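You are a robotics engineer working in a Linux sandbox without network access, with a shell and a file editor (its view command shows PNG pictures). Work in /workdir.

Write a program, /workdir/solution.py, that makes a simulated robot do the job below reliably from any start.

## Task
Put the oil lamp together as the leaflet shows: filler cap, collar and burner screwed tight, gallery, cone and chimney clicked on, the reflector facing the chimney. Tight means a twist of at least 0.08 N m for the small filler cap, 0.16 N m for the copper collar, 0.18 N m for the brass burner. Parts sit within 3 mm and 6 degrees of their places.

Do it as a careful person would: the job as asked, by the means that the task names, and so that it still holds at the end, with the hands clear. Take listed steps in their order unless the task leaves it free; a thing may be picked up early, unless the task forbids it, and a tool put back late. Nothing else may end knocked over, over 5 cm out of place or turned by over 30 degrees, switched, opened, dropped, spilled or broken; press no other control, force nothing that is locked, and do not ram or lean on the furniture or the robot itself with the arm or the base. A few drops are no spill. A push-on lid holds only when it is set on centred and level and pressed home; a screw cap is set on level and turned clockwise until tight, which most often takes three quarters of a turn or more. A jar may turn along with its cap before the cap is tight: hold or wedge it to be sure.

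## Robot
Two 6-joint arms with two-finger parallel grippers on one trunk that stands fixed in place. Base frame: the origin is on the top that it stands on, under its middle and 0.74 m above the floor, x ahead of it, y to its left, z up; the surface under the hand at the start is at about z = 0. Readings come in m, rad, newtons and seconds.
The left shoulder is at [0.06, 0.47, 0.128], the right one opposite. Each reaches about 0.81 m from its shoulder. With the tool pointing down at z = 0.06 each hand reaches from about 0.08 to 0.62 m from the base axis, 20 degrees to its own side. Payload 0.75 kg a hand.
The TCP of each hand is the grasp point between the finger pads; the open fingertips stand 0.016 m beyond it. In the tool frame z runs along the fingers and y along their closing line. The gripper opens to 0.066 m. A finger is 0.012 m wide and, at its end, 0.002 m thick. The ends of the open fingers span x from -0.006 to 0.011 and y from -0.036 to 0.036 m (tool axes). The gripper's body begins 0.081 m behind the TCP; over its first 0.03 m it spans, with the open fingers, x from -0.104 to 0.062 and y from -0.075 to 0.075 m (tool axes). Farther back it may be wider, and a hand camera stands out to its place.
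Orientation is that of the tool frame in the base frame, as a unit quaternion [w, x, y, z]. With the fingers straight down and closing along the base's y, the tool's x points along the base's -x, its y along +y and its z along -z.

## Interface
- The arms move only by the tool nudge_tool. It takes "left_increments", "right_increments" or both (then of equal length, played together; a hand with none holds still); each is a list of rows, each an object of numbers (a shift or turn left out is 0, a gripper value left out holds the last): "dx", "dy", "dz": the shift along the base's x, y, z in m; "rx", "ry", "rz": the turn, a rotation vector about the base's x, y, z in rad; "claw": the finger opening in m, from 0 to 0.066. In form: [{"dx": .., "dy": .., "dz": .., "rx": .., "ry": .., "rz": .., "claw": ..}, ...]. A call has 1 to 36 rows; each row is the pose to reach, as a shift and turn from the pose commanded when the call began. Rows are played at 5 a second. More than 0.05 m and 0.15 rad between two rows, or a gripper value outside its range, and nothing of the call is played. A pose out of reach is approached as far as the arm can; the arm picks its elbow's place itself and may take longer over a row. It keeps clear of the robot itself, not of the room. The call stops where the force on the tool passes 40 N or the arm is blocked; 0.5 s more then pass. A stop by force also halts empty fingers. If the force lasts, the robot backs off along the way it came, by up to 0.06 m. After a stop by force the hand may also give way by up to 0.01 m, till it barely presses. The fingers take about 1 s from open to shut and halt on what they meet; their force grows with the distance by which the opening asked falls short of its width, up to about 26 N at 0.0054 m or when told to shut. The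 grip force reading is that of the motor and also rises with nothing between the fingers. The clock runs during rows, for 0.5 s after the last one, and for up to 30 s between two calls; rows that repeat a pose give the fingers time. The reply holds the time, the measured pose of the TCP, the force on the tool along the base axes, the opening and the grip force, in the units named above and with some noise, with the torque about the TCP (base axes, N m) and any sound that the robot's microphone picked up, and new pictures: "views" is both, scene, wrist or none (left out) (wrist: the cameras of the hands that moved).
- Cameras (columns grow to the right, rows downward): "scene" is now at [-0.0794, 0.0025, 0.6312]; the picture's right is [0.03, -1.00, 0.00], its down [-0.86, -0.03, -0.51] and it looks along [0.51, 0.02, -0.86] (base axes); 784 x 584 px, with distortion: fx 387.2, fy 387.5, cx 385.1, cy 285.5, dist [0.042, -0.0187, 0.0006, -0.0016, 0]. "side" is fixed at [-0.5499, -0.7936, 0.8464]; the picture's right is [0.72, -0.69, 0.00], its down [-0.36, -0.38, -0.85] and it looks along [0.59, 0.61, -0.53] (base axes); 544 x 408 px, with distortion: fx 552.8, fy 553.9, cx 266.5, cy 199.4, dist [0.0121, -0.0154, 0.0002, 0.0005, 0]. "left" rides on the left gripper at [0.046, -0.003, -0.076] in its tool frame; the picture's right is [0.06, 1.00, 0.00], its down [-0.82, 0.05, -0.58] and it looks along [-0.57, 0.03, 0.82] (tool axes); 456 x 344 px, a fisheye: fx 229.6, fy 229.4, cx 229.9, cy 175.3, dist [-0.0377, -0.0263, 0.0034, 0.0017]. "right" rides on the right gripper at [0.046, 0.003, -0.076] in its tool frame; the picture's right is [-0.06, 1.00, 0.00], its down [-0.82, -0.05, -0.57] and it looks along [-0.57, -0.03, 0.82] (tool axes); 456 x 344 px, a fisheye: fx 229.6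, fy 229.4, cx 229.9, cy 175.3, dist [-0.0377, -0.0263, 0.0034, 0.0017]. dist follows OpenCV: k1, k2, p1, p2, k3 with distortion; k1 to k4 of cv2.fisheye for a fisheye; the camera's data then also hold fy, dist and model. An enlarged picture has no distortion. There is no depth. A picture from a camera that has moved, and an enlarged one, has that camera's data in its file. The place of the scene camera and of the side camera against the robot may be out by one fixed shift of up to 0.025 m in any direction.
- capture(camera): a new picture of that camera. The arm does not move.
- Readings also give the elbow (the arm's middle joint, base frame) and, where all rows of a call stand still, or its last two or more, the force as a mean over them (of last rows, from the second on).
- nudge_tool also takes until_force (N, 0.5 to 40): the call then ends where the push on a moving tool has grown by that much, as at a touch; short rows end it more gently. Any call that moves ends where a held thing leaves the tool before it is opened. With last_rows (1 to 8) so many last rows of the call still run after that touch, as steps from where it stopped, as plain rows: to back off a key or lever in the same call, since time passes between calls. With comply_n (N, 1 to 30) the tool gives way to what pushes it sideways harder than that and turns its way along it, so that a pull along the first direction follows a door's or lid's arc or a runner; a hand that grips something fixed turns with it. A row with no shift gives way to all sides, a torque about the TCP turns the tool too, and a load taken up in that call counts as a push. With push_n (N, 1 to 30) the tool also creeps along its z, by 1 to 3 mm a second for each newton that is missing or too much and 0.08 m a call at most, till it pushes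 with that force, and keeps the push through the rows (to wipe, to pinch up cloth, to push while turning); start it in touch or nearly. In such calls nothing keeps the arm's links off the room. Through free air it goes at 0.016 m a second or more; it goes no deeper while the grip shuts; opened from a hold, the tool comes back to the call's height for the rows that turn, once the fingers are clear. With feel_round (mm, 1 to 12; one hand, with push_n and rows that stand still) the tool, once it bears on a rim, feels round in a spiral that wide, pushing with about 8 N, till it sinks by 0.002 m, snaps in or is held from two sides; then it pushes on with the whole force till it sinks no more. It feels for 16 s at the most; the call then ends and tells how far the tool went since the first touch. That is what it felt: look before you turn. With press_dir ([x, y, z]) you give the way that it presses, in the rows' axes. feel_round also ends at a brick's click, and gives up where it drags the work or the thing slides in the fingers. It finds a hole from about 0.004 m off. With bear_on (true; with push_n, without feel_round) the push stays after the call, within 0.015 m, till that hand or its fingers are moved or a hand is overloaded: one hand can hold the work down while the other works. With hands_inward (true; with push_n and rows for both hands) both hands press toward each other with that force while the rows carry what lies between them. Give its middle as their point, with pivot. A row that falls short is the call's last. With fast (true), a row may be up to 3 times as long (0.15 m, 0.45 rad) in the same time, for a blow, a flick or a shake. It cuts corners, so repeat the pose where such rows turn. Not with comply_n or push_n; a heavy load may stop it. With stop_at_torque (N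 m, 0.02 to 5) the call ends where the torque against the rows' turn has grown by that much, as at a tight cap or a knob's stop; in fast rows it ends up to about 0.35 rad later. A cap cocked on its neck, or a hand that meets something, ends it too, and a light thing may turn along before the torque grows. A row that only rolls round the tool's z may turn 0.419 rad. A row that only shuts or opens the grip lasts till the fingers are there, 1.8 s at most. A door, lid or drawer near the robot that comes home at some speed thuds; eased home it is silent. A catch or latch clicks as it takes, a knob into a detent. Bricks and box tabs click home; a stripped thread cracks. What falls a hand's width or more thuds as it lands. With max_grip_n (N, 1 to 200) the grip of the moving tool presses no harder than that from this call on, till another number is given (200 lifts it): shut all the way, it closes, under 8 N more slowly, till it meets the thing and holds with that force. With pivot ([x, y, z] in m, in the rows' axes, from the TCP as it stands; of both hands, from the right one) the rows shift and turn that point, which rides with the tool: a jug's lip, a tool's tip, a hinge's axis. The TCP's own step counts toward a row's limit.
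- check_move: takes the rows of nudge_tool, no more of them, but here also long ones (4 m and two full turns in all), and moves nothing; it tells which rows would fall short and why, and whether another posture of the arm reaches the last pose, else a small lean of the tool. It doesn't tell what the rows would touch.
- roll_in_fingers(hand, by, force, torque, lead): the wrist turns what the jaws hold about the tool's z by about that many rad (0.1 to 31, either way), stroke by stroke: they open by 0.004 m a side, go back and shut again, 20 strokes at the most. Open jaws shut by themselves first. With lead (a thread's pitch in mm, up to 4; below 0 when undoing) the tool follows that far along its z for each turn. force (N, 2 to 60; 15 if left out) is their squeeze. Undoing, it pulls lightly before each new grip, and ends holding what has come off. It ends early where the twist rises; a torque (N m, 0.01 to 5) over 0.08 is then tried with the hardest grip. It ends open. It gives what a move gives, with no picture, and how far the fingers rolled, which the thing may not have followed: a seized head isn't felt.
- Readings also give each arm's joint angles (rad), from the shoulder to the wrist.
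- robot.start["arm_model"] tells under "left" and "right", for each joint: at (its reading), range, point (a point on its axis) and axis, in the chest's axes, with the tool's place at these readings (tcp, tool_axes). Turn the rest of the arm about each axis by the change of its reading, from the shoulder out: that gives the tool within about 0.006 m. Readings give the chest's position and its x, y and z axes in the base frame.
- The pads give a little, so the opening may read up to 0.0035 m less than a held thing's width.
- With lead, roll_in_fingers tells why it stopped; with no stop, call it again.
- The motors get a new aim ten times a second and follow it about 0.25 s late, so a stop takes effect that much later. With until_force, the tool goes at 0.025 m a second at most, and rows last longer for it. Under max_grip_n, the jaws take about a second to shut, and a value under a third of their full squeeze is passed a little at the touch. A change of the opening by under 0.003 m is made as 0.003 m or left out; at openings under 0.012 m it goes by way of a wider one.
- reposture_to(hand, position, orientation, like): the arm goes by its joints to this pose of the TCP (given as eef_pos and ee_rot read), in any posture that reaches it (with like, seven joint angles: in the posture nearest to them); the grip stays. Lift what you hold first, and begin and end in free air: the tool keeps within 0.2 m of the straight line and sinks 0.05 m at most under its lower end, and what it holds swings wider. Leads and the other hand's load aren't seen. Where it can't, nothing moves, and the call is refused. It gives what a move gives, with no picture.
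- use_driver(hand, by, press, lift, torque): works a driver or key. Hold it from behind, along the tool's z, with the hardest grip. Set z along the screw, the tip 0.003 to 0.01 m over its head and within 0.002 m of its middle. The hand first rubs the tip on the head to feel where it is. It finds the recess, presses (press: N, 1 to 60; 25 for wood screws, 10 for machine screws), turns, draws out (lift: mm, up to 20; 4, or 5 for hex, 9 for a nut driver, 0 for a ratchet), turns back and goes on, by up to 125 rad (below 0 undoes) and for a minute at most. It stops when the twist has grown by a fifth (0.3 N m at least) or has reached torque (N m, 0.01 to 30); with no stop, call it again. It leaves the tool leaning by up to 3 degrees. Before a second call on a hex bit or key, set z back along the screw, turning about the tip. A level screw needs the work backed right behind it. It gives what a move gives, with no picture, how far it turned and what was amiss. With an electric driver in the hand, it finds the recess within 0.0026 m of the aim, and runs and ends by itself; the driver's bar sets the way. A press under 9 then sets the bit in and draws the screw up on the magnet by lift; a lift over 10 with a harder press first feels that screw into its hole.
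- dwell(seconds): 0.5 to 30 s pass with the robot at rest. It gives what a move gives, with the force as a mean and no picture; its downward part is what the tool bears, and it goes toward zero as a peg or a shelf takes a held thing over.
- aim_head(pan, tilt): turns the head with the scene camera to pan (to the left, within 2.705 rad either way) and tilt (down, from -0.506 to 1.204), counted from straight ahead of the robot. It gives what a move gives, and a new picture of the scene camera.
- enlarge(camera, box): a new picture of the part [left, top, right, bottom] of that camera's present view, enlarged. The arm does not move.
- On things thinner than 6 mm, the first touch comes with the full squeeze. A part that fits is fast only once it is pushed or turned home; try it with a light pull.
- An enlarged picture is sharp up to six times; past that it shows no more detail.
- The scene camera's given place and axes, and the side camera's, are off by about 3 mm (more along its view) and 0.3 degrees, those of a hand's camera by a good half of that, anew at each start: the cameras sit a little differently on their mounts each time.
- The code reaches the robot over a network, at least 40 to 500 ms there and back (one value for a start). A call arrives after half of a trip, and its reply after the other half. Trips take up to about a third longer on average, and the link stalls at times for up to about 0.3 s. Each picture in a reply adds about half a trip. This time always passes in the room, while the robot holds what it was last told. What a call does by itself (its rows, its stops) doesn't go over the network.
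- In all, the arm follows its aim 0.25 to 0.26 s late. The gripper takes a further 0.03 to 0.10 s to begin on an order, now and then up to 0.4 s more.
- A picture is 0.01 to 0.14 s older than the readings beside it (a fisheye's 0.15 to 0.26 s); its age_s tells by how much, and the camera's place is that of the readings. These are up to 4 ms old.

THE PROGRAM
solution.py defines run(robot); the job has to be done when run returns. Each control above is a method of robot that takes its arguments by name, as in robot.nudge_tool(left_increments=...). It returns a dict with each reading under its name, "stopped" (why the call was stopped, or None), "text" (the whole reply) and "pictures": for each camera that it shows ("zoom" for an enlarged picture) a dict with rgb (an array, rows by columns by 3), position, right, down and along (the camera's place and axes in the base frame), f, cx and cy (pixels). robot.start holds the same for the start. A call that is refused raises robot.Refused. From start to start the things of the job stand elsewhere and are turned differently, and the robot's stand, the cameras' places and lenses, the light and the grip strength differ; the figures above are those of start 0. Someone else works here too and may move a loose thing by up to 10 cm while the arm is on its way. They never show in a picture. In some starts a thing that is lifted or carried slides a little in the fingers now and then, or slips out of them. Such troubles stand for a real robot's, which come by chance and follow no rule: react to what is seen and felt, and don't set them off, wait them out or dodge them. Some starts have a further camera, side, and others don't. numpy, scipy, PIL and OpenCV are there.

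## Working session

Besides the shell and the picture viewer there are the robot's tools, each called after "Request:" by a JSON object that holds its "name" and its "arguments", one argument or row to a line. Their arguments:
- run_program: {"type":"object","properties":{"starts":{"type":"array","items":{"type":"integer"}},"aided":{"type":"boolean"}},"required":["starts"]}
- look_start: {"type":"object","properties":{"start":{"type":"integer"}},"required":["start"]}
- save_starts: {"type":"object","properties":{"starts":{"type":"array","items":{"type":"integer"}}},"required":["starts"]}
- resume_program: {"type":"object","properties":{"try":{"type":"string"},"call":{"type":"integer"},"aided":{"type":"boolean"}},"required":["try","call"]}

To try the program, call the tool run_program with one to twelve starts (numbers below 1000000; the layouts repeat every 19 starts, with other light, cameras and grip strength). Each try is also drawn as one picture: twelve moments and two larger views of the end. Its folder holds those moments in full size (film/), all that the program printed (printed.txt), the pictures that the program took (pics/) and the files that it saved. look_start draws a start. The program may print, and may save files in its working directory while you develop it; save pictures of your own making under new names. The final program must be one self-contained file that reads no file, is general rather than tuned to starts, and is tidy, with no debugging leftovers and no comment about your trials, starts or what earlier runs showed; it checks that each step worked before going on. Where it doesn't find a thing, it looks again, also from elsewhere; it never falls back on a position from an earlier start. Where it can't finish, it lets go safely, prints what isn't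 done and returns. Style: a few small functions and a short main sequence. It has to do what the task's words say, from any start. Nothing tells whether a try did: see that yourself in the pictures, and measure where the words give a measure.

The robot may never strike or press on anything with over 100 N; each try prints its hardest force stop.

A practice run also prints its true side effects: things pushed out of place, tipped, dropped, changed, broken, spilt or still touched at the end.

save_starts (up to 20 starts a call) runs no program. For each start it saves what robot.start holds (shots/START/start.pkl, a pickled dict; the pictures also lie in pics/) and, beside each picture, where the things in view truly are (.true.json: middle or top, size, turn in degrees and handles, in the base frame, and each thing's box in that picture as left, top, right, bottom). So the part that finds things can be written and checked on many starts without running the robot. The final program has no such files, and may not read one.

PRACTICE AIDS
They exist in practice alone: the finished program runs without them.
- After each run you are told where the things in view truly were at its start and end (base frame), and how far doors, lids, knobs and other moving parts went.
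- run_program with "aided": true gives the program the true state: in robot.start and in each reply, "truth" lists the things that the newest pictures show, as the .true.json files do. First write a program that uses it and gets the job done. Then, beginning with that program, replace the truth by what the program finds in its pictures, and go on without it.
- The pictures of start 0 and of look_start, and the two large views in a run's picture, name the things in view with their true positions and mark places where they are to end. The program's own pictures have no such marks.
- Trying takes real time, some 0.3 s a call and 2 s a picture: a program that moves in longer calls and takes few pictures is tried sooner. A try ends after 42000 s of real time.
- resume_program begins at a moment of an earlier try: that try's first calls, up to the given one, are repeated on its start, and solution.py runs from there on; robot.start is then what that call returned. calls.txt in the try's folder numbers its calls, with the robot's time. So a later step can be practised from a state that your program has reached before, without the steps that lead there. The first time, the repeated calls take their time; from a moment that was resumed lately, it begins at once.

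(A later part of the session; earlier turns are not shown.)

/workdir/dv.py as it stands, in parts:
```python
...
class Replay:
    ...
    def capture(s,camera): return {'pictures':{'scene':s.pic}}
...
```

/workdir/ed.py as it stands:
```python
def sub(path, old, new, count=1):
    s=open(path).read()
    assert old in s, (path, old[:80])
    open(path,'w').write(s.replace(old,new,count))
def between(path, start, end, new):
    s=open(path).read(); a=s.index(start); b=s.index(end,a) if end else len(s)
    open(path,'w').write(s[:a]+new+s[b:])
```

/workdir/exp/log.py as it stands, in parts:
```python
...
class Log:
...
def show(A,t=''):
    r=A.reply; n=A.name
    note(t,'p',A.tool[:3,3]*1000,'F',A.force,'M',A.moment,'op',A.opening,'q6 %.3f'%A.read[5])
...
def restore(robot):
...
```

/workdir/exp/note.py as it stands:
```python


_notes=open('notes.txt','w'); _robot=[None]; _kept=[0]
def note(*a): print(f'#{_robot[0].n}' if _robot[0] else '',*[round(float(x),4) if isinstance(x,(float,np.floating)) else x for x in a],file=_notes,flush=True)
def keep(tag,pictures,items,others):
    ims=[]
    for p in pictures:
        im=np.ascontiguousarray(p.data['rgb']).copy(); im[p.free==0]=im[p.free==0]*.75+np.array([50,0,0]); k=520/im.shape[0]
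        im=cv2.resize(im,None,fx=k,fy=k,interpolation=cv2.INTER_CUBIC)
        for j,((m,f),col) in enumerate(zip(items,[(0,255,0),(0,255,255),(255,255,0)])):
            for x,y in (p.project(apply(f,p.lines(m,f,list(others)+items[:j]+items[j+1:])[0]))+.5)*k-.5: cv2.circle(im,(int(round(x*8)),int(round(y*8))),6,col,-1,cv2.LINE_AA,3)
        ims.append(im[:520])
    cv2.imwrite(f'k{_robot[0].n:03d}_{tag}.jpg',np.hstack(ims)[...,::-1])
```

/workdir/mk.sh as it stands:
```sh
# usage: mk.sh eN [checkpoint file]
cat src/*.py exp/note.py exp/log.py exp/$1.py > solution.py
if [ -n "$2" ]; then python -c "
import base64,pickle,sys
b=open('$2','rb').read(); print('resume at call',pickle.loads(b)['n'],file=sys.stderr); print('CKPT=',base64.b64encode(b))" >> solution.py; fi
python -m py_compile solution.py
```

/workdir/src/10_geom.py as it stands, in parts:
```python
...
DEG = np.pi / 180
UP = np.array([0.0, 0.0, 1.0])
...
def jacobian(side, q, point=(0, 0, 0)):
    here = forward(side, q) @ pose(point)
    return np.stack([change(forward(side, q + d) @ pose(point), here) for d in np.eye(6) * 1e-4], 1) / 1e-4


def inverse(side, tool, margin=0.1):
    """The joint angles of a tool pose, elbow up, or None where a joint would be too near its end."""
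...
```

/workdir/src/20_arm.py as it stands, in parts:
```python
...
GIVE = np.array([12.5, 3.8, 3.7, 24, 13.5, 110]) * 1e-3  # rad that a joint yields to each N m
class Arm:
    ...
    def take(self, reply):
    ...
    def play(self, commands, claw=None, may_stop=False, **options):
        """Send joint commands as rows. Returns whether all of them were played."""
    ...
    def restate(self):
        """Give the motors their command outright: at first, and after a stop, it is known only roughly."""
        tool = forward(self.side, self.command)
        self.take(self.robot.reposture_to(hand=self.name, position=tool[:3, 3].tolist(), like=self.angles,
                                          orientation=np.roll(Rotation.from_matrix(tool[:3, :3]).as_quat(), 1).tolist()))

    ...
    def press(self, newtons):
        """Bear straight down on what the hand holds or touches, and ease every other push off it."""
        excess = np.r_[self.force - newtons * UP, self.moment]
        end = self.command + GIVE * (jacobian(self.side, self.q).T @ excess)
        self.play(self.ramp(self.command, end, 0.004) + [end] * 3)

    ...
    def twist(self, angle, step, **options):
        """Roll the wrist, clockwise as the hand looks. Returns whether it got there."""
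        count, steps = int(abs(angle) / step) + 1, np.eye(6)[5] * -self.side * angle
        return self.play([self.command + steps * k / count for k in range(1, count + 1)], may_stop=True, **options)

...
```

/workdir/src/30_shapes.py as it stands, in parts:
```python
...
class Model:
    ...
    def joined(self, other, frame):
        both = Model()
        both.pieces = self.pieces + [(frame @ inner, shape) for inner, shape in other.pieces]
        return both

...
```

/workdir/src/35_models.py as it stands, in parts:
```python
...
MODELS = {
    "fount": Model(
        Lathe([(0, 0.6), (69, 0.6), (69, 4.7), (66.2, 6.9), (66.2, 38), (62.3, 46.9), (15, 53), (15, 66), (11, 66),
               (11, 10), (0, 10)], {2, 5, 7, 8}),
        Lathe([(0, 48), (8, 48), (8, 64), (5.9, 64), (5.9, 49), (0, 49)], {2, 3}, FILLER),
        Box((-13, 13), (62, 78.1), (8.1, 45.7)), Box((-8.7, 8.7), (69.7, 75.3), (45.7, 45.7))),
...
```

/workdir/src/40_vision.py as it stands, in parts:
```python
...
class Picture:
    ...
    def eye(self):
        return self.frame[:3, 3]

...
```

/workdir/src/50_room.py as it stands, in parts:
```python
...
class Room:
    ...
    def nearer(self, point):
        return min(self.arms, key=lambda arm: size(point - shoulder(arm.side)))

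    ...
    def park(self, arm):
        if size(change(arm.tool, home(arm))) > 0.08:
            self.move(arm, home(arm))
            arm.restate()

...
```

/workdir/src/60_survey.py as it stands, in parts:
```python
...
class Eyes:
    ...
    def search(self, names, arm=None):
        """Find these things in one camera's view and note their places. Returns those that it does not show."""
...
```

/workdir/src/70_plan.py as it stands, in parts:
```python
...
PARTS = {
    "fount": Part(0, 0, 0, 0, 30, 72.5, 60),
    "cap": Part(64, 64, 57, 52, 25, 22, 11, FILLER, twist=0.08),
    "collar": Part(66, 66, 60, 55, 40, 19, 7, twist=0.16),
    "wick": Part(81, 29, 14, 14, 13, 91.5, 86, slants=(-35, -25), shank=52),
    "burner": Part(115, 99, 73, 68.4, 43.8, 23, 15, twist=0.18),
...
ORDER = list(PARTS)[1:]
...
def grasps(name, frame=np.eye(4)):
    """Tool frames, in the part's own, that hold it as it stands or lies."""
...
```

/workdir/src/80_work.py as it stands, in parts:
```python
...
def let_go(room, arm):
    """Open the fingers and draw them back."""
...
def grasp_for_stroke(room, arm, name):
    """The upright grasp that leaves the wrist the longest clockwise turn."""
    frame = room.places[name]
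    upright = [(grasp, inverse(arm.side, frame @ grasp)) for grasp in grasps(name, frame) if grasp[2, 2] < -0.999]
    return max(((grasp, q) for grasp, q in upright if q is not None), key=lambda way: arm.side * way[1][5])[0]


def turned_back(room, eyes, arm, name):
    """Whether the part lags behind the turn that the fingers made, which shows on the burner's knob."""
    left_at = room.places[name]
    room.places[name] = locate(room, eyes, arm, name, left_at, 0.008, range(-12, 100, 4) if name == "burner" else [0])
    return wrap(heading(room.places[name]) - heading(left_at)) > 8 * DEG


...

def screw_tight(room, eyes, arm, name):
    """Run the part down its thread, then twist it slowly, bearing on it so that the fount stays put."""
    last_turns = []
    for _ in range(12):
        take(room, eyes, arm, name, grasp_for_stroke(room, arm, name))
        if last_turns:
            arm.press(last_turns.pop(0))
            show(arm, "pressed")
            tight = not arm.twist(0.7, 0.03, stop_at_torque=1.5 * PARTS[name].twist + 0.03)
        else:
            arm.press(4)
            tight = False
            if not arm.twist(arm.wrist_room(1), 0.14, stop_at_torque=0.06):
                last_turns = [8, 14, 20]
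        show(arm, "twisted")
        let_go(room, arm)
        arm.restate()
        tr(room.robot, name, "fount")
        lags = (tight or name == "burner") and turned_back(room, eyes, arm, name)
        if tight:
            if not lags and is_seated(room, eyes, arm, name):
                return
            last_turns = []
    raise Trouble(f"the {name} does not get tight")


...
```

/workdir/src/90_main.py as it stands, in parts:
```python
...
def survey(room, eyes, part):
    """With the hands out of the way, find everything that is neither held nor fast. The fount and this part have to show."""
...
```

```bash
cd /workdir && cat > exp/e33.py <<'EOF'


def probe(room,eyes,name):
    robot=room.robot
    room.places[name]=room.places['fount']@room.mounted.pop(name); room.set_on=name
    room.lamp=MODELS['fount']
    for n,f in room.mounted.items(): room.lamp=room.lamp.joined(MODELS[n],f)
    arm=room.nearer(room.places[name][:3,3])
    take(room,eyes,arm,name,grasp_for_stroke(room,arm,name))
    for _ in range(3): arm.press(18)
    q0=arm.angles[6]; out=[]
    for k in range(26):
        T=robot.T
        out.append('%d:%.2f(%d,%d)'%(round(-arm.side*(arm.angles[6]-q0)*1e3),arm.moment[2],T[name]['yaw'],T['fount']['yaw']))
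        if arm.moment[2]>.55: break
        arm.play([arm.command+np.eye(6)[5]*-arm.side*(.006 if k<16 else .015)]*3)
    print(name,'mrad:Mz(yaw,fount yaw)',' '.join(out))
    let_go(room,arm); room.park(arm)
def run(robot):
    robot=Log(robot); room,eyes,more=restore(robot)
    for a in room.arms: a.take(robot.start) if a.name+'_force' in robot.start else None
    survey(room,eyes,'fount')
    probe(room,eyes,list(room.mounted)[-1])
EOF
sh mk.sh e33 runs/059_start153/ck_cap.pkl
```

```text
resume at call 200
```

Request:
{"name": "resume_program", "arguments": {
  "try": "059_start153",
  "call": 200,
  "aided": true
}}

```text
start 153: the program ran to its end; ended at 473 s after 52 calls; force stops 0; side effects: none; picture: runs/061_start153/film.png
truly, at the start (base frame, m): lamp fount middle [0.161, 0.088, 0.033], turned -124.0 degrees; lamp wick middle [0.299, 0.33, 0.056], turned -80.0 degrees; tin reflector middle [0.305, 0.256, 0.097], turned -80.0 degrees; small filler cap middle [0.184, 0.238, 0.01], turned 98.0 degrees; copper collar middle [0.231, 0.407, 0.013], turned 95.0 degrees; brass burner middle [0.301, 0.112, 0.017], turned -95.0 degrees; pronged gallery middle [0.312, 0.014, 0.007], turned -3.0 degrees; flame cone middle [0.121, -0.197, 0.016], turned -158.0 degrees; glass chimney middle [0.259, -0.123, 0.034], turned -170.0 degrees; wick holder middle [0.307, 0.285, 0.023], turned -80.0 degrees; leaflet middle [0.492, 0.126, 0.133], turned -94.0 degrees; leaflet middle [0.43, -0.731, 0.133], turned 0.0 degrees
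truly, at the end (base frame, m): lamp fount middle [0.186, 0.045, 0.033], turned -38.0 degrees; lamp wick middle [0.299, 0.33, 0.056], turned -80.0 degrees; tin reflector middle [0.305, 0.256, 0.097], turned -80.0 degrees; small filler cap middle [0.135, 0.061, 0.062], turned 79.0 degrees; copper collar middle [0.231, 0.407, 0.013], turned 95.0 degrees; brass burner middle [0.301, 0.112, 0.017], turned -95.0 degrees; pronged gallery middle [0.312, 0.014, 0.007], turned -3.0 degrees; flame cone middle [0.121, -0.197, 0.016], turned -158.0 degrees; glass chimney middle [0.259, -0.123, 0.034], turned -170.0 degrees; leaflet middle [0.43, -0.731, 0.133], turned 0.0 degrees; wick holder middle [0.307, 0.285, 0.023], turned -80.0 degrees
cap mrad:Mz(yaw,fount yaw) 0:0.00(79,-38) 0:0.06(79,-38) 2:0.00(79,-38) 7:0.07(79,-38) 14:0.00(79,-38) 21:0.05(79,-38) 23:0.05(79,-38) 24:0.09(79,-38) 37:0.08(79,-38) 38:0.12(79,-38) 42:0.09(79,-38) 52:0.08(79,-38) 61:0.04(79,-38) 66:0.06(79,-38) 72:0.11(79,-38) 79:0.08(79,-38) 87:0.05(79,-38) 106:0.05(79,-38) 112:0.07(79,-38) 120:0.17(79,-38) 138:0.12(79,-38) 154:0.15(79,-38) 171:0.14(79,-38) 178:0.14(79,-38) 192:0.13(79,-38) 211:0.14(79,-38)
```

```bash
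cd /workdir && cat > exp/e33.py <<'EOF'


def mz(arm):
    m=[arm.moment[2]]
    for _ in range(3): arm.play([arm.command]); m.append(arm.moment[2])
    return np.mean(m)
def probe(room,eyes,name):
    robot=room.robot
    room.places[name]=room.places['fount']@room.mounted.pop(name); room.set_on=name
    room.lamp=MODELS['fount']
    for n,f in room.mounted.items(): room.lamp=room.lamp.joined(MODELS[n],f)
    arm=room.nearer(room.places[name][:3,3]); step=np.eye(6)[5]*-arm.side; air=[]
    for k in range(5): arm.play([arm.command+step*.02]*2); air.append(mz(arm))
    take(room,eyes,arm,name,grasp_for_stroke(room,arm,name))
    for _ in range(3): arm.press(18)
    q0=arm.angles[6]; out=[]
    for k in range(24):
        m=mz(arm); robot.capture(camera=arm.name); T=robot.T
        out.append('%d:%.2f(%d,%d)'%(round(-arm.side*(arm.angles[6]-q0)*1e3),m,T[name]['yaw'],T['fount']['yaw']))
        if m>.55: break
        arm.play([arm.command+step*(.015 if k<8 else .035)]*2)
    print(name,'air',np.round(air,2),'op',arm.opening,'mrad:Mz(yaw,fount yaw)',' '.join(out))
    let_go(room,arm); room.park(arm)
def run(robot):
    robot=Log(robot); room,eyes,more=restore(robot)
    for a in room.arms: a.take(robot.start) if a.name+'_force' in robot.start else None
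    survey(room,eyes,'fount')
    probe(room,eyes,list(room.mounted)[-1])
EOF
sh mk.sh e33 runs/058_start170/ck_cap.pkl; grep "grip cap\|twisted\|pressed\|torque grew" runs/058_start170/notes.txt | sed -n '1,/#202 tw/p' | cut -c1-130
```

```text
#110 grip cap 0.0236
#141 grip cap 0.0236
#144 twisted p [162.18  49.94  75.27] F [ 0.3 -0.8  0.2] M [-0.04 -0.05 -0.01] op 0.0232 q6 -2.932
#157 grip cap 0.0232
#160 twisted p [161.82  50.39  74.33] F [ 0.6 -1.7  4.7] M [0.03 0.2  0.06] op 0.0232 q6 -2.927
#172 grip cap 0.0239
#175 twisted p [161.19  48.77  73.66] F [ 0.1 -2.2  3.4] M [0.04 0.23 0.01] op 0.0236 q6 -2.923
#187 grip cap 0.0236
#189 !! {'stopped': 'stopped in row 12 (left hand): the torque grew by the amount asked; the commanded pose is now the measured 
#189 twisted p [158.87  50.83  74.5 ] F [ 0.  -2.4 -0.2] M [-0.03  0.   -0.18] op 0.0232 q6 1.457
#201 grip cap 0.0239
#202 pressed p [159.09  50.23  73.63] F [ 0.44 -0.09  9.99] M [-0.03  0.02  0.  ] op 0.0239 q6 2.770
#203 !! {'stopped': 'stopped in row 3 (left hand): the torque grew by the amount asked; the commanded pose is now the measured o
#203 twisted p [159.09  50.22  73.64] F [ 0.6 -0.7  5.4] M [ 0.04 -0.09 -0.09] op 0.0239 q6 2.737
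#260 twisted p [204.75  26.81  75.61] F [ 0.5 -1.7  0.5] M [0.04 0.21 0.08] op 0.0361 q6 -2.922
#275 twisted p [201.77  27.13  76.39] F [ 0.3  0.  -1.4] M [ 0.17 -0.01  0.05] op 0.0384 q6 -2.927
#290 twisted p [197.89  31.87  72.21] F [-1.3  2.9  2.7] M [ 0.18 -0.21  0.05] op 0.0384 q6 -2.927
#306 !! {'stopped': 'stopped in row 10 (left hand): the torque grew by the amount asked; the commanded pose is now the measured 
#306 twisted p [196.77  30.88  74.07] F [ 0.8 -3.4  5.7] M [ 0.44  0.18 -0.15] op 0.0372 q6 1.600
#318 pressed p [197.69  30.52  73.36] F [ 1.02 -2.35  8.03] M [0.08 0.06 0.06] op 0.0388 q6 2.656
#319 twisted p [196.56  32.31  70.38] F [0.  0.1 2.9] M [-0.06  0.02  0.23] op 0.0369 q6 1.991
#331 pressed p [197.07  32.95  73.84] F [ 0.81 -1.77 12.47] M [0.01 0.07 0.02] op 0.0361 q6 2.775
#332 !! {'stopped': 'stopped in row 4 (left hand): the torque grew by the amount asked; the commanded pose is now the measured o
#332 twisted p [197.07  32.95  73.84] F [0.6 0.2 5.9] M [-0.01  0.06 -0.23] op 0.0361 q6 2.737
#458 twisted p [195.2   35.87  91.73] F [0.3 4.  4.5] M [-0.09 -0.1   0.05] op 0.0414 q6 -2.929
#472 twisted p [194.48  34.76  92.32] F [-1.3  0.9 -0.3] M [ 0.02 -0.3   0.05] op 0.0429 q6 -2.927
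#488 twisted p [193.71  34.91  88.68] F [-0.1 -0.8 -0.8] M [-0.2   0.02  0.  ] op 0.0384 q6 -2.927
#503 !! {'stopped': 'stopped in row 22 (left hand): the torque grew by the amount asked; the commanded pose is now the measured 
#503 twisted p [192.85  37.7   90.35] F [ 0.6 -1.1  2.9] M [ 0.    0.15 -0.12] op 0.0395 q6 -0.065
#516 pressed p [192.92  35.33  89.93] F [-0.21  1.08  6.77] M [-0.1  -0.07  0.03] op 0.0429 q6 2.676
#517 !! {'stopped': 'stopped in row 24 (left hand): the torque grew by the amount asked; the commanded pose is now the measured 
#517 twisted p [195.99  38.22  87.23] F [-1.5 -0.7  2.8] M [ 0.08  0.09 -0.08] op 0.0384 q6 2.046
#531 !! {'stopped': 'stopped in row 2 (left hand): the torque grew by the amount asked; the commanded pose is now the measured o
#531 twisted p [193.21  34.38  88.37] F [-0.2 -2.1  0.9] M [ 0.07  0.14 -0.23] op 0.0384 q6 2.648
#544 pressed p [193.    36.19  87.3 ] F [ 1.23 -1.33  8.51] M [ 0.    0.09 -0.12] op 0.0391 q6 2.777
#545 !! {'stopped': 'stopped in row 6 (left hand): the torque grew by the amount asked; the commanded pose is now the measured o
#545 twisted p [193.    36.56  86.01] F [-0.1 -1.6  4.6] M [ 0.11  0.04 -0.01] op 0.038 q6 2.669resume at call 220
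```

Request:
{"name": "resume_program", "arguments": {
  "try": "058_start170",
  "call": 220,
  "aided": true
}}

```text
start 170: the program ran to its end; ended at 613 s after 165 calls; force stops 0; side effects: none; picture: runs/062_start170/film.png
truly, at the start (base frame, m): lamp fount middle [0.339, -0.063, 0.033], turned 90.0 degrees; lamp wick middle [0.361, 0.167, 0.056], turned -97.0 degrees; tin reflector middle [0.344, 0.094, 0.097], turned -97.0 degrees; small filler cap middle [0.219, -0.069, 0.01], turned 153.0 degrees; copper collar middle [0.113, 0.034, 0.013], turned -30.0 degrees; brass burner middle [0.257, -0.331, 0.017], turned -85.0 degrees; pronged gallery middle [0.246, -0.212, 0.007], turned 113.0 degrees; flame cone middle [0.39, -0.341, 0.016], turned 91.0 degrees; glass chimney middle [0.056, -0.249, 0.034], turned -159.0 degrees; wick holder middle [0.355, 0.121, 0.023], turned -97.0 degrees; leaflet middle [0.586, -0.046, 0.133], turned -93.0 degrees
truly, at the end (base frame, m): lamp fount middle [0.213, 0.032, 0.033], turned -43.0 degrees; lamp wick middle [0.361, 0.167, 0.056], turned -97.0 degrees; tin reflector middle [0.344, 0.094, 0.097], turned -97.0 degrees; small filler cap middle [0.164, 0.052, 0.062], turned 171.0 degrees; copper collar middle [0.113, 0.034, 0.013], turned -30.0 degrees; brass burner middle [0.257, -0.331, 0.017], turned -85.0 degrees; pronged gallery middle [0.246, -0.212, 0.007], turned 113.0 degrees; flame cone middle [0.39, -0.341, 0.016], turned 91.0 degrees; glass chimney middle [0.056, -0.249, 0.034], turned -159.0 degrees
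cap air [-0.01  0.    0.   -0.02 -0.02] op 0.0224 mrad:Mz(yaw,fount yaw) -3:0.14(174,-43) 0:0.19(174,-43) 21:0.20(172,-43) 30:0.20(172,-43) 49:0.19(171,-43) 55:0.25(171,-43) 69:0.23(171,-43) 84:0.23(171,-43) 100:0.24(171,-43) 145:0.15(171,-43) 182:0.16(171,-43) 215:0.16(171,-43) 252:0.13(171,-43) 294:0.10(171,-43) 323:0.12(171,-43) 365:0.06(171,-43) 407:0.03(171,-43) 435:0.07(171,-43) 479:-0.01(171,-43) 517:-0.01(171,-43) 554:-0.04(171,-43) 575:0.07(171,-43) 604:0.12(171,-43) 622:0.29(171,-43)
```

```bash
cd /workdir && sed -i 's/for k in range(24):/for k in range(16):/; s/(.015 if k<8 else .035)/(.008 if k<8 else .035)/' exp/e33.py && sh mk.sh e33 runs/058_start170/ck_collar.pkl
```

```text
resume at call 348
```

Request:
{"name": "resume_program", "arguments": {
  "try": "058_start170",
  "call": 348,
  "aided": true
}}

```text
start 170: the program ran to its end; ended at 833 s after 97 calls; force stops 0; side effects: none; picture: runs/063_start170/film.png
truly, at the start (base frame, m): lamp fount middle [0.339, -0.063, 0.033], turned 90.0 degrees; lamp wick middle [0.361, 0.167, 0.056], turned -97.0 degrees; tin reflector middle [0.344, 0.094, 0.097], turned -97.0 degrees; small filler cap middle [0.219, -0.069, 0.01], turned 153.0 degrees; copper collar middle [0.113, 0.034, 0.013], turned -30.0 degrees; brass burner middle [0.257, -0.331, 0.017], turned -85.0 degrees; pronged gallery middle [0.246, -0.212, 0.007], turned 113.0 degrees; flame cone middle [0.39, -0.341, 0.016], turned 91.0 degrees; glass chimney middle [0.056, -0.249, 0.034], turned -159.0 degrees; wick holder middle [0.355, 0.121, 0.023], turned -97.0 degrees; leaflet middle [0.586, -0.046, 0.133], turned -93.0 degrees
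truly, at the end (base frame, m): lamp fount middle [0.205, 0.037, 0.033], turned -53.0 degrees; lamp wick middle [0.361, 0.167, 0.056], turned -97.0 degrees; tin reflector middle [0.344, 0.094, 0.097], turned -97.0 degrees; small filler cap middle [0.16, 0.066, 0.062], turned 164.0 degrees; copper collar middle [0.202, 0.035, 0.068], turned 18.0 degrees; brass burner middle [0.257, -0.331, 0.017], turned -85.0 degrees; pronged gallery middle [0.246, -0.212, 0.007], turned 113.0 degrees; flame cone middle [0.39, -0.341, 0.016], turned 91.0 degrees; glass chimney middle [0.056, -0.249, 0.034], turned -159.0 degrees
collar air [-0.    0.    0.   -0.02 -0.02] op 0.0361 mrad:Mz(yaw,fount yaw) 0:0.09(21,-52) 0:0.14(21,-52) 0:0.18(21,-52) 0:0.27(21,-53) 0:0.33(21,-53) 18:0.32(20,-53) 18:0.33(20,-53) 23:0.36(20,-53) 32:0.33(19,-53) 61:0.44(18,-53) 65:0.62(18,-53)
```

```bash
cd /workdir && sh mk.sh e33 runs/058_start170/ck_burner.pkl
```

```text
resume at call 560
```

Request:
{"name": "resume_program", "arguments": {
  "try": "058_start170",
  "call": 560,
  "aided": true
}}

```text
start 170: the program ran to its end; ended at 1267 s after 121 calls; force stops 0; side effects: none; picture: runs/064_start170/film.png
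truly, at the start (base frame, m): lamp fount middle [0.339, -0.063, 0.033], turned 90.0 degrees; lamp wick middle [0.361, 0.167, 0.056], turned -97.0 degrees; tin reflector middle [0.344, 0.094, 0.097], turned -97.0 degrees; small filler cap middle [0.219, -0.069, 0.01], turned 153.0 degrees; copper collar middle [0.113, 0.034, 0.013], turned -30.0 degrees; brass burner middle [0.257, -0.331, 0.017], turned -85.0 degrees; pronged gallery middle [0.246, -0.212, 0.007], turned 113.0 degrees; flame cone middle [0.39, -0.341, 0.016], turned 91.0 degrees; glass chimney middle [0.056, -0.249, 0.034], turned -159.0 degrees; wick holder middle [0.355, 0.121, 0.023], turned -97.0 degrees; leaflet middle [0.586, -0.046, 0.133], turned -93.0 degrees
truly, at the end (base frame, m): lamp fount middle [0.198, 0.044, 0.033], turned -64.0 degrees; lamp wick middle [0.194, 0.042, 0.063], turned -85.0 degrees; tin reflector middle [0.344, 0.095, 0.097], turned -97.0 degrees; small filler cap middle [0.159, 0.081, 0.062], turned 153.0 degrees; copper collar middle [0.194, 0.042, 0.068], turned 7.0 degrees; brass burner middle [0.194, 0.036, 0.085], turned -88.0 degrees; pronged gallery middle [0.246, -0.212, 0.007], turned 113.0 degrees; flame cone middle [0.39, -0.341, 0.016], turned 91.0 degrees; glass chimney middle [0.056, -0.249, 0.034], turned -159.0 degrees
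burner air [-0.    0.   -0.01  0.    0.  ] op 0.0384 mrad:Mz(yaw,fount yaw) 0:-0.02(-78,-64) 5:0.05(-78,-64) 7:0.06(-78,-64) 14:0.11(-78,-64) 14:0.09(-78,-64) 20:0.12(-78,-64) 27:0.17(-78,-64) 34:0.20(-79,-64) 41:0.21(-79,-64) 73:0.22(-79,-64) 103:0.29(-80,-64) 136:0.32(-82,-64) 176:0.28(-84,-64) 206:0.30(-86,-64) 228:0.39(-87,-64) 260:0.49(-88,-64)
```

```bash
cd /workdir && cat > exp/e34.py <<'EOF'


def ease(arm,newtons):
    excess=np.r_[arm.force-newtons*UP,arm.moment[:2],0]
    d=GIVE*(jacobian(arm.side,arm.q).T@excess); d[5]=-d[0]*0
    arm.play([arm.command+.6*d]*2)
def mz(arm):
    m=[arm.moment[2]]
    for _ in range(2): arm.play([arm.command]); m.append(arm.moment[2])
    return np.mean(m)
def probe(room,eyes,name,base):
    robot=room.robot
    room.places[name]=room.places['fount']@room.mounted.pop(name); room.set_on=name
    room.lamp=MODELS['fount']
    for n,f in room.mounted.items(): room.lamp=room.lamp.joined(MODELS[n],f)
    arm=room.nearer(room.places[name][:3,3]); step=np.eye(6)[5]*-arm.side; frame=room.places[name]
    up=[(g,inverse(arm.side,frame@g)) for g in grasps(name,frame) if g[2,2]<-.999]
    take(room,eyes,arm,name,min(((g,q) for g,q in up if q is not None),key=lambda w:abs(w[1][5]))[0])
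    for _ in range(3): arm.press(12)
    q0=arm.angles[6]; y0=None
    for way,count in((-.05,20),(.04,36)):
        out=[]
        for k in range(count):
            m=mz(arm); robot.capture(camera=arm.name); T=robot.T; y=T[name]['yaw']-T[base]['yaw']; y0=y if y0 is None else y0
            out.append('%d:%.2f'%((y0-y+180)%360-180,m))
            if m>.6: break
            ease(arm,12); arm.play([arm.command+step*way]*2)
        print(name,'deg:Mz',' '.join(out),'wrist',-arm.side*(arm.angles[6]-q0)/DEG)
    let_go(room,arm); room.park(arm)
def run(robot):
    robot=Log(robot); room,eyes,more=restore(robot)
    for a in room.arms: a.take(robot.start) if a.name+'_force' in robot.start else None
    survey(room,eyes,'fount')
    probe(room,eyes,'burner','fount'); probe(room,eyes,'cap','fount')
EOF
sh mk.sh e34 runs/058_start170/ck_burner.pkl
```

```text
resume at call 560
```

Request:
{"name": "resume_program", "arguments": {
  "try": "058_start170",
  "call": 560,
  "aided": true
}}

```text
start 170: the program ran to its end; ended at 1606 s after 544 calls; force stops 0; side effects: none; picture: runs/065_start170/film.png
truly, at the start (base frame, m): lamp fount middle [0.339, -0.063, 0.033], turned 90.0 degrees; lamp wick middle [0.361, 0.167, 0.056], turned -97.0 degrees; tin reflector middle [0.344, 0.094, 0.097], turned -97.0 degrees; small filler cap middle [0.219, -0.069, 0.01], turned 153.0 degrees; copper collar middle [0.113, 0.034, 0.013], turned -30.0 degrees; brass burner middle [0.257, -0.331, 0.017], turned -85.0 degrees; pronged gallery middle [0.246, -0.212, 0.007], turned 113.0 degrees; flame cone middle [0.39, -0.341, 0.016], turned 91.0 degrees; glass chimney middle [0.056, -0.249, 0.034], turned -159.0 degrees; wick holder middle [0.355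, 0.121, 0.023], turned -97.0 degrees; leaflet middle [0.586, -0.046, 0.133], turned -93.0 degrees
truly, at the end (base frame, m): lamp fount middle [0.191, 0.051, 0.033], turned -60.0 degrees; lamp wick middle [0.187, 0.049, 0.064], turned -88.0 degrees; tin reflector middle [0.344, 0.095, 0.097], turned -97.0 degrees; small filler cap middle [0.15, 0.085, 0.062], turned 154.0 degrees; copper collar middle [0.187, 0.049, 0.068], turned 10.0 degrees; brass burner middle [0.192, 0.045, 0.086], turned -43.0 degrees; pronged gallery middle [0.246, -0.212, 0.007], turned 113.0 degrees; flame cone middle [0.39, -0.341, 0.016], turned 91.0 degrees; glass chimney middle [0.056, -0.249, 0.034], turned -159.0 degrees
burner deg:Mz 0:-0.05 -2:-0.25 -2:-0.03 -3:-0.10 -3:0.03 -3:0.05 -2:0.07 -2:0.01 -3:-0.17 -4:-0.20 -6:-0.21 -10:-0.11 -12:-0.09 -15:-0.10 -18:-0.10 -21:-0.07 -24:-0.11 -26:-0.18 -29:-0.26 -31:-0.27 wrist -55.57690612768985
burner deg:Mz -34:-0.25 -34:0.02 -32:0.15 -30:0.16 -28:0.13 -26:0.19 -23:0.16 -21:0.16 -19:0.19 -17:0.18 -15:0.23 -13:0.26 -10:0.28 -8:0.29 -6:0.26 -4:0.31 -2:0.29 0:0.30 2:0.24 4:0.32 5:0.37 7:0.45 8:0.55 9:0.58 10:0.59 11:0.61 wrist -4.18259190445501
cap deg:Mz 0:-0.01 -2:-0.15 -5:-0.16 -8:-0.13 -10:-0.10 -14:-0.10 -17:-0.08 -20:-0.06 -23:-0.04 -26:-0.02 -29:-0.03 -32:-0.04 -35:-0.05 -38:-0.03 -41:-0.04 -44:-0.03 -47:0.00 -50:0.01 -53:-0.03 -56:-0.04 wrist -56.95200483600383
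cap deg:Mz -59:-0.05 -57:0.02 -55:0.01 -53:0.03 -51:0.04 -49:0.05 -47:0.03 -45:0.02 -42:0.01 -40:0.02 -38:0.01 -36:0.05 -34:0.06 -32:0.04 -30:0.02 -28:0.05 -25:0.06 -23:0.02 -21:0.03 -19:0.04 -17:0.08 -16:0.07 -14:0.11 -12:0.10 -10:0.12 -9:0.15 -8:0.14 -8:0.13 -7:0.06 -7:0.04 -6:0.13 -4:0.12 -3:0.13 -1:0.15 1:0.18 2:0.31 wrist 21.543213096918954
```

```bash
cd /workdir && sed -i 's/for k in range(16):/for k in range(24):/' exp/e33.py; for s in 202 210; do grep "grip burner\|twisted\|pressed\|torque grew\|CKPT\|SEAT" runs/059_start$s/notes.txt | sed -n '/CKPT wick/,/CKPT burner/p' | tail -9 | cut -c1-110; done; sh mk.sh e33 runs/059_start210/ck_burner.pkl
```

```text
#468 grip burner 0.0387
#470 !! {'stopped': 'stopped in row 22 (left hand): the torque grew by the amount asked; the commanded pose is
#470 twisted p [325.55   9.6   88.06] F [ 1.9 -1.2  5.4] M [-0.2   0.2  -0.33] op 0.0384 q6 0.070
#482 grip burner 0.0426
#483 pressed p [325.19   9.69  91.9 ] F [ 1.72 -2.09 12.48] M [0.04 0.11 0.02] op 0.0426 q6 2.813
#484 !! {'stopped': 'stopped in row 5 (left hand): the torque grew by the amount asked; the commanded pose is 
#484 twisted p [325.29   9.67  91.73] F [-0.9  1.5 -0.4] M [-0.16 -0.12 -0.04] op 0.0426 q6 2.735
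#490 SEAT burner -0.3289
#499 CKPT burner
#470 grip burner 0.0427
#472 !! {'stopped': 'stopped in row 19 (left hand): the torque grew by the amount asked; the commanded pose is
#472 twisted p [167.73  43.26  91.24] F [ 0.   0.9 -0.6] M [-0.13 -0.01 -0.17] op 0.0427 q6 0.475
#484 grip burner 0.0427
#485 pressed p [167.45  44.03  90.  ] F [ 0.38 -1.27 10.36] M [-0.02 -0.01 -0.01] op 0.0427 q6 2.834
#486 !! {'stopped': 'stopped in row 5 (left hand): the torque grew by the amount asked; the commanded pose is 
#486 twisted p [167.35  44.24  89.33] F [-0.6  1.1 -1.7] M [-0.14 -0.2  -0.13] op 0.0418 q6 2.754
#492 SEAT burner -0.203
#501 CKPT burnerresume at call 501
```

Request:
{"name": "resume_program", "arguments": {
  "try": "059_start210",
  "call": 501,
  "aided": true
}}

```text
start 210: the program ran to its end; ended at 1099 s after 145 calls; force stops 0; side effects: none; picture: runs/066_start210/film.png
truly, at the start (base frame, m): lamp fount middle [0.161, 0.088, 0.033], turned -124.0 degrees; lamp wick middle [0.299, 0.33, 0.056], turned -80.0 degrees; tin reflector middle [0.305, 0.256, 0.097], turned -80.0 degrees; small filler cap middle [0.184, 0.238, 0.01], turned 98.0 degrees; copper collar middle [0.231, 0.407, 0.013], turned 95.0 degrees; brass burner middle [0.301, 0.112, 0.017], turned -95.0 degrees; pronged gallery middle [0.312, 0.014, 0.007], turned -3.0 degrees; flame cone middle [0.121, -0.197, 0.016], turned -158.0 degrees; glass chimney middle [0.259, -0.123, 0.034], turned -170.0 degrees; wick holder middle [0.307, 0.285, 0.023], turned -80.0 degrees; leaflet middle [0.492, 0.126, 0.133], turned -94.0 degrees; leaflet middle [0.43, -0.731, 0.133], turned 0.0 degrees
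truly, at the end (base frame, m): lamp fount middle [0.178, 0.045, 0.033], turned -48.0 degrees; lamp wick middle [0.174, 0.043, 0.064], turned -8.0 degrees; tin reflector middle [0.305, 0.256, 0.097], turned -80.0 degrees; small filler cap middle [0.13, 0.07, 0.062], turned 70.0 degrees; copper collar middle [0.174, 0.042, 0.068], turned 6.0 degrees; brass burner middle [0.177, 0.037, 0.086], turned -59.0 degrees; pronged gallery middle [0.312, 0.014, 0.007], turned -3.0 degrees; flame cone middle [0.121, -0.197, 0.016], turned -158.0 degrees; glass chimney middle [0.259, -0.123, 0.034], turned -170.0 degrees; leaflet middle [0.43, -0.731, 0.133], turned 0.0 degrees; wick holder middle [0.307, 0.285, 0.023], turned -80.0 degrees
burner air [0.   0.04 0.01 0.   0.01] op 0.0388 mrad:Mz(yaw,fount yaw) 0:0.01(-56,-48) 1:0.10(-56,-48) 1:0.07(-56,-48) 19:0.04(-56,-48) 22:0.08(-56,-48) 29:0.10(-57,-48) 31:0.10(-57,-48) 36:0.12(-57,-48) 50:0.15(-57,-48) 89:0.12(-57,-48) 131:0.03(-57,-48) 157:0.08(-57,-48) 200:0.04(-57,-48) 221:0.15(-57,-48) 274:0.03(-56,-48) 303:0.10(-56,-48) 316:0.29(-57,-48) 337:0.39(-58,-48) 366:0.49(-58,-48) 406:0.44(-58,-48) 427:0.57(-59,-48)
```

```bash
cd /workdir && cat > t36.py <<'EOF'
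import re,glob,sys,numpy as np
vec=lambda l,k:[float(x) for x in re.search(k+r' \[(.*?)\]',l)[1].split()]
R={}
for d in sorted(glob.glob(f'runs/{sys.argv[1]}_*')):
    cur=[]
    for l in open(d+'/notes.txt'):
        if ' pressed ' in l: cur.append(dict(z0=vec(l,' p')[2],m0=vec(l,'M')[2],row=99))
        elif cur and 'torque grew' in l and 'z1' not in cur[-1]: cur[-1]['row']=int(re.search(r'row (\d+)',l)[1])
        elif cur and ' twisted ' in l and 'z1' not in cur[-1]: cur[-1].update(z1=vec(l,' p')[2],f=vec(l,'F')[2])
        elif 'CKPT' in l and cur: R.setdefault(l.split()[-1],[]).append((d.split('start')[1],cur)); cur=[]
for p,v in R.items():
    print(p,'slow twists',np.bincount([len(c) for _,c in v]),'no stop',sum(x['row']==99 for _,c in v for x in c))
    print('  ',' '.join('%s:%.1f/%.0fN/r%d'%(s,c[-1]['z1'],c[-1]['f'],c[-1]['row']) for s,c in sorted(v,key=lambda e:e[1][-1]['z1'])[:14]))
EOF
python t36.py "05[789]"
```

```text
cap slow twists [ 0 36] no stop 0
   153:70.3/-2N/r23 205:71.6/0N/r12 200:71.7/2N/r19 161:71.8/1N/r7 161:71.9/-2N/r7 210:72.0/0N/r10 152:72.1/1N/r16 166:72.2/2N/r11 203:72.3/-0N/r6 167:72.3/0N/r9 209:72.3/1N/r10 151:72.4/2N/r12 204:72.4/1N/r15 153:72.6/2N/r12
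collar slow twists [ 0 30  3  0  3] no stop 12
   153:68.7/2N/r17 140:70.5/-4N/r18 149:71.4/2N/r23 160:72.0/1N/r21 157:72.1/0N/r21 147:72.3/3N/r17 207:72.3/1N/r17 208:72.3/-3N/r15 161:72.3/4N/r16 166:72.6/-1N/r14 164:72.8/2N/r15 158:73.4/3N/r11 177:73.5/4N/r15 203:73.6/5N/r10
burner slow twists [ 0 25  6  4] no stop 0
   157:85.6/1N/r22 170:86.0/5N/r6 145:87.1/1N/r10 205:87.4/5N/r7 140:87.7/-1N/r8 153:88.0/-3N/r4 200:88.2/-0N/r15 147:88.4/-6N/r9 209:88.7/-0N/r10 208:89.3/4N/r7 210:89.3/-2N/r5 152:89.8/-1N/r7 207:89.8/-2N/r9 204:90.0/1N/r7
```

```bash
cd /workdir && cat > e1.py <<'EOF'
from ed import *
sub('src/80_work.py','''            arm.press(last_turns.pop(0))
            show(arm, "pressed")
            tight = not arm.twist(0.7, 0.03, stop_at_torque=1.5 * PARTS[name].twist + 0.03)
''','''            tight = twist_tight(arm, name, last_turns.pop(0))
''')
sub('src/80_work.py','''def screw_tight(room, eyes, arm, name):
    """Run the part down its thread, then twist it slowly, bearing on it so that the fount stays put."""
''','''def twist_tight(arm, name, newtons):
    """Twist slowly, bearing down so that the fount stays put. Returns whether the torque rose well over what is tight."""
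    arm.press(newtons)
    show(arm, "pressed")
    backward = max(-float(arm.moment[2]), 0)
    arm.twist(0.7, 0.03, stop_at_torque=1.75 * PARTS[name].twist + 0.02 + backward)
    return "torque" in str(arm.reply["stopped"])


def screw_tight(room, eyes, arm, name):
    """Run the part down its thread, stroke by stroke, and twist it tight."""
''')
EOF
python e1.py; cat > exp/e35.py <<'EOF'


ORDER[:]=ORDER[:4]
_screw=screw_tight
def screw_tight(room,eyes,arm,name):
    robot=room.robot; f0=robot.T['fount']['yaw']
    _screw(room,eyes,arm,name); base='collar' if name=='burner' else 'fount'
    def rel():
        room.park(arm); robot.capture(camera='scene'); return robot.T[name]['yaw']-robot.T['fount']['yaw']
    a=rel(); f1=robot.T['fount']['yaw']
    take(room,eyes,arm,name,grasp_for_stroke(room,arm,name)); arm.press(16); arm.press(16)
    done=arm.twist(.7,.03,stop_at_torque=3.2*PARTS[name].twist+max(-float(arm.moment[2]),0)); let_go(room,arm); arm.restate()
    with suppress(Trouble): turned_back(room,eyes,arm,name)
    print(name,'still went',(a-rel()+180)%360-180,'nostop'*done,'fount went',f0-f1)
EOF
cat exp/e20.py; sh mk.sh e35
```

```text
_keep_trying=keep_trying; _run=run
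def keep_trying(room,eyes,step,name,tries=6):
    _keep_trying(room,eyes,step,name,tries); tr(room.robot,name,'fount'); ckpt(room,eyes,'calib' if step is calibrate else name)
def run(robot):
    robot=Log(robot)
    if not CKPT: return _run(robot)
    room,eyes,more=restore(robot)
    for a in room.arms: a.take(robot.start) if a.name+'_force' in robot.start else None
    survey(room,eyes,'fount')
    try:
        for name in ORDER:
            if name not in room.mounted:
                if 'before' in globals(): before(room,eyes,name)
                keep_trying(room,eyes,fit_part,name)
        print('DONE')
    except Trouble as t: give_up(room); print('GAVE UP',t)
```

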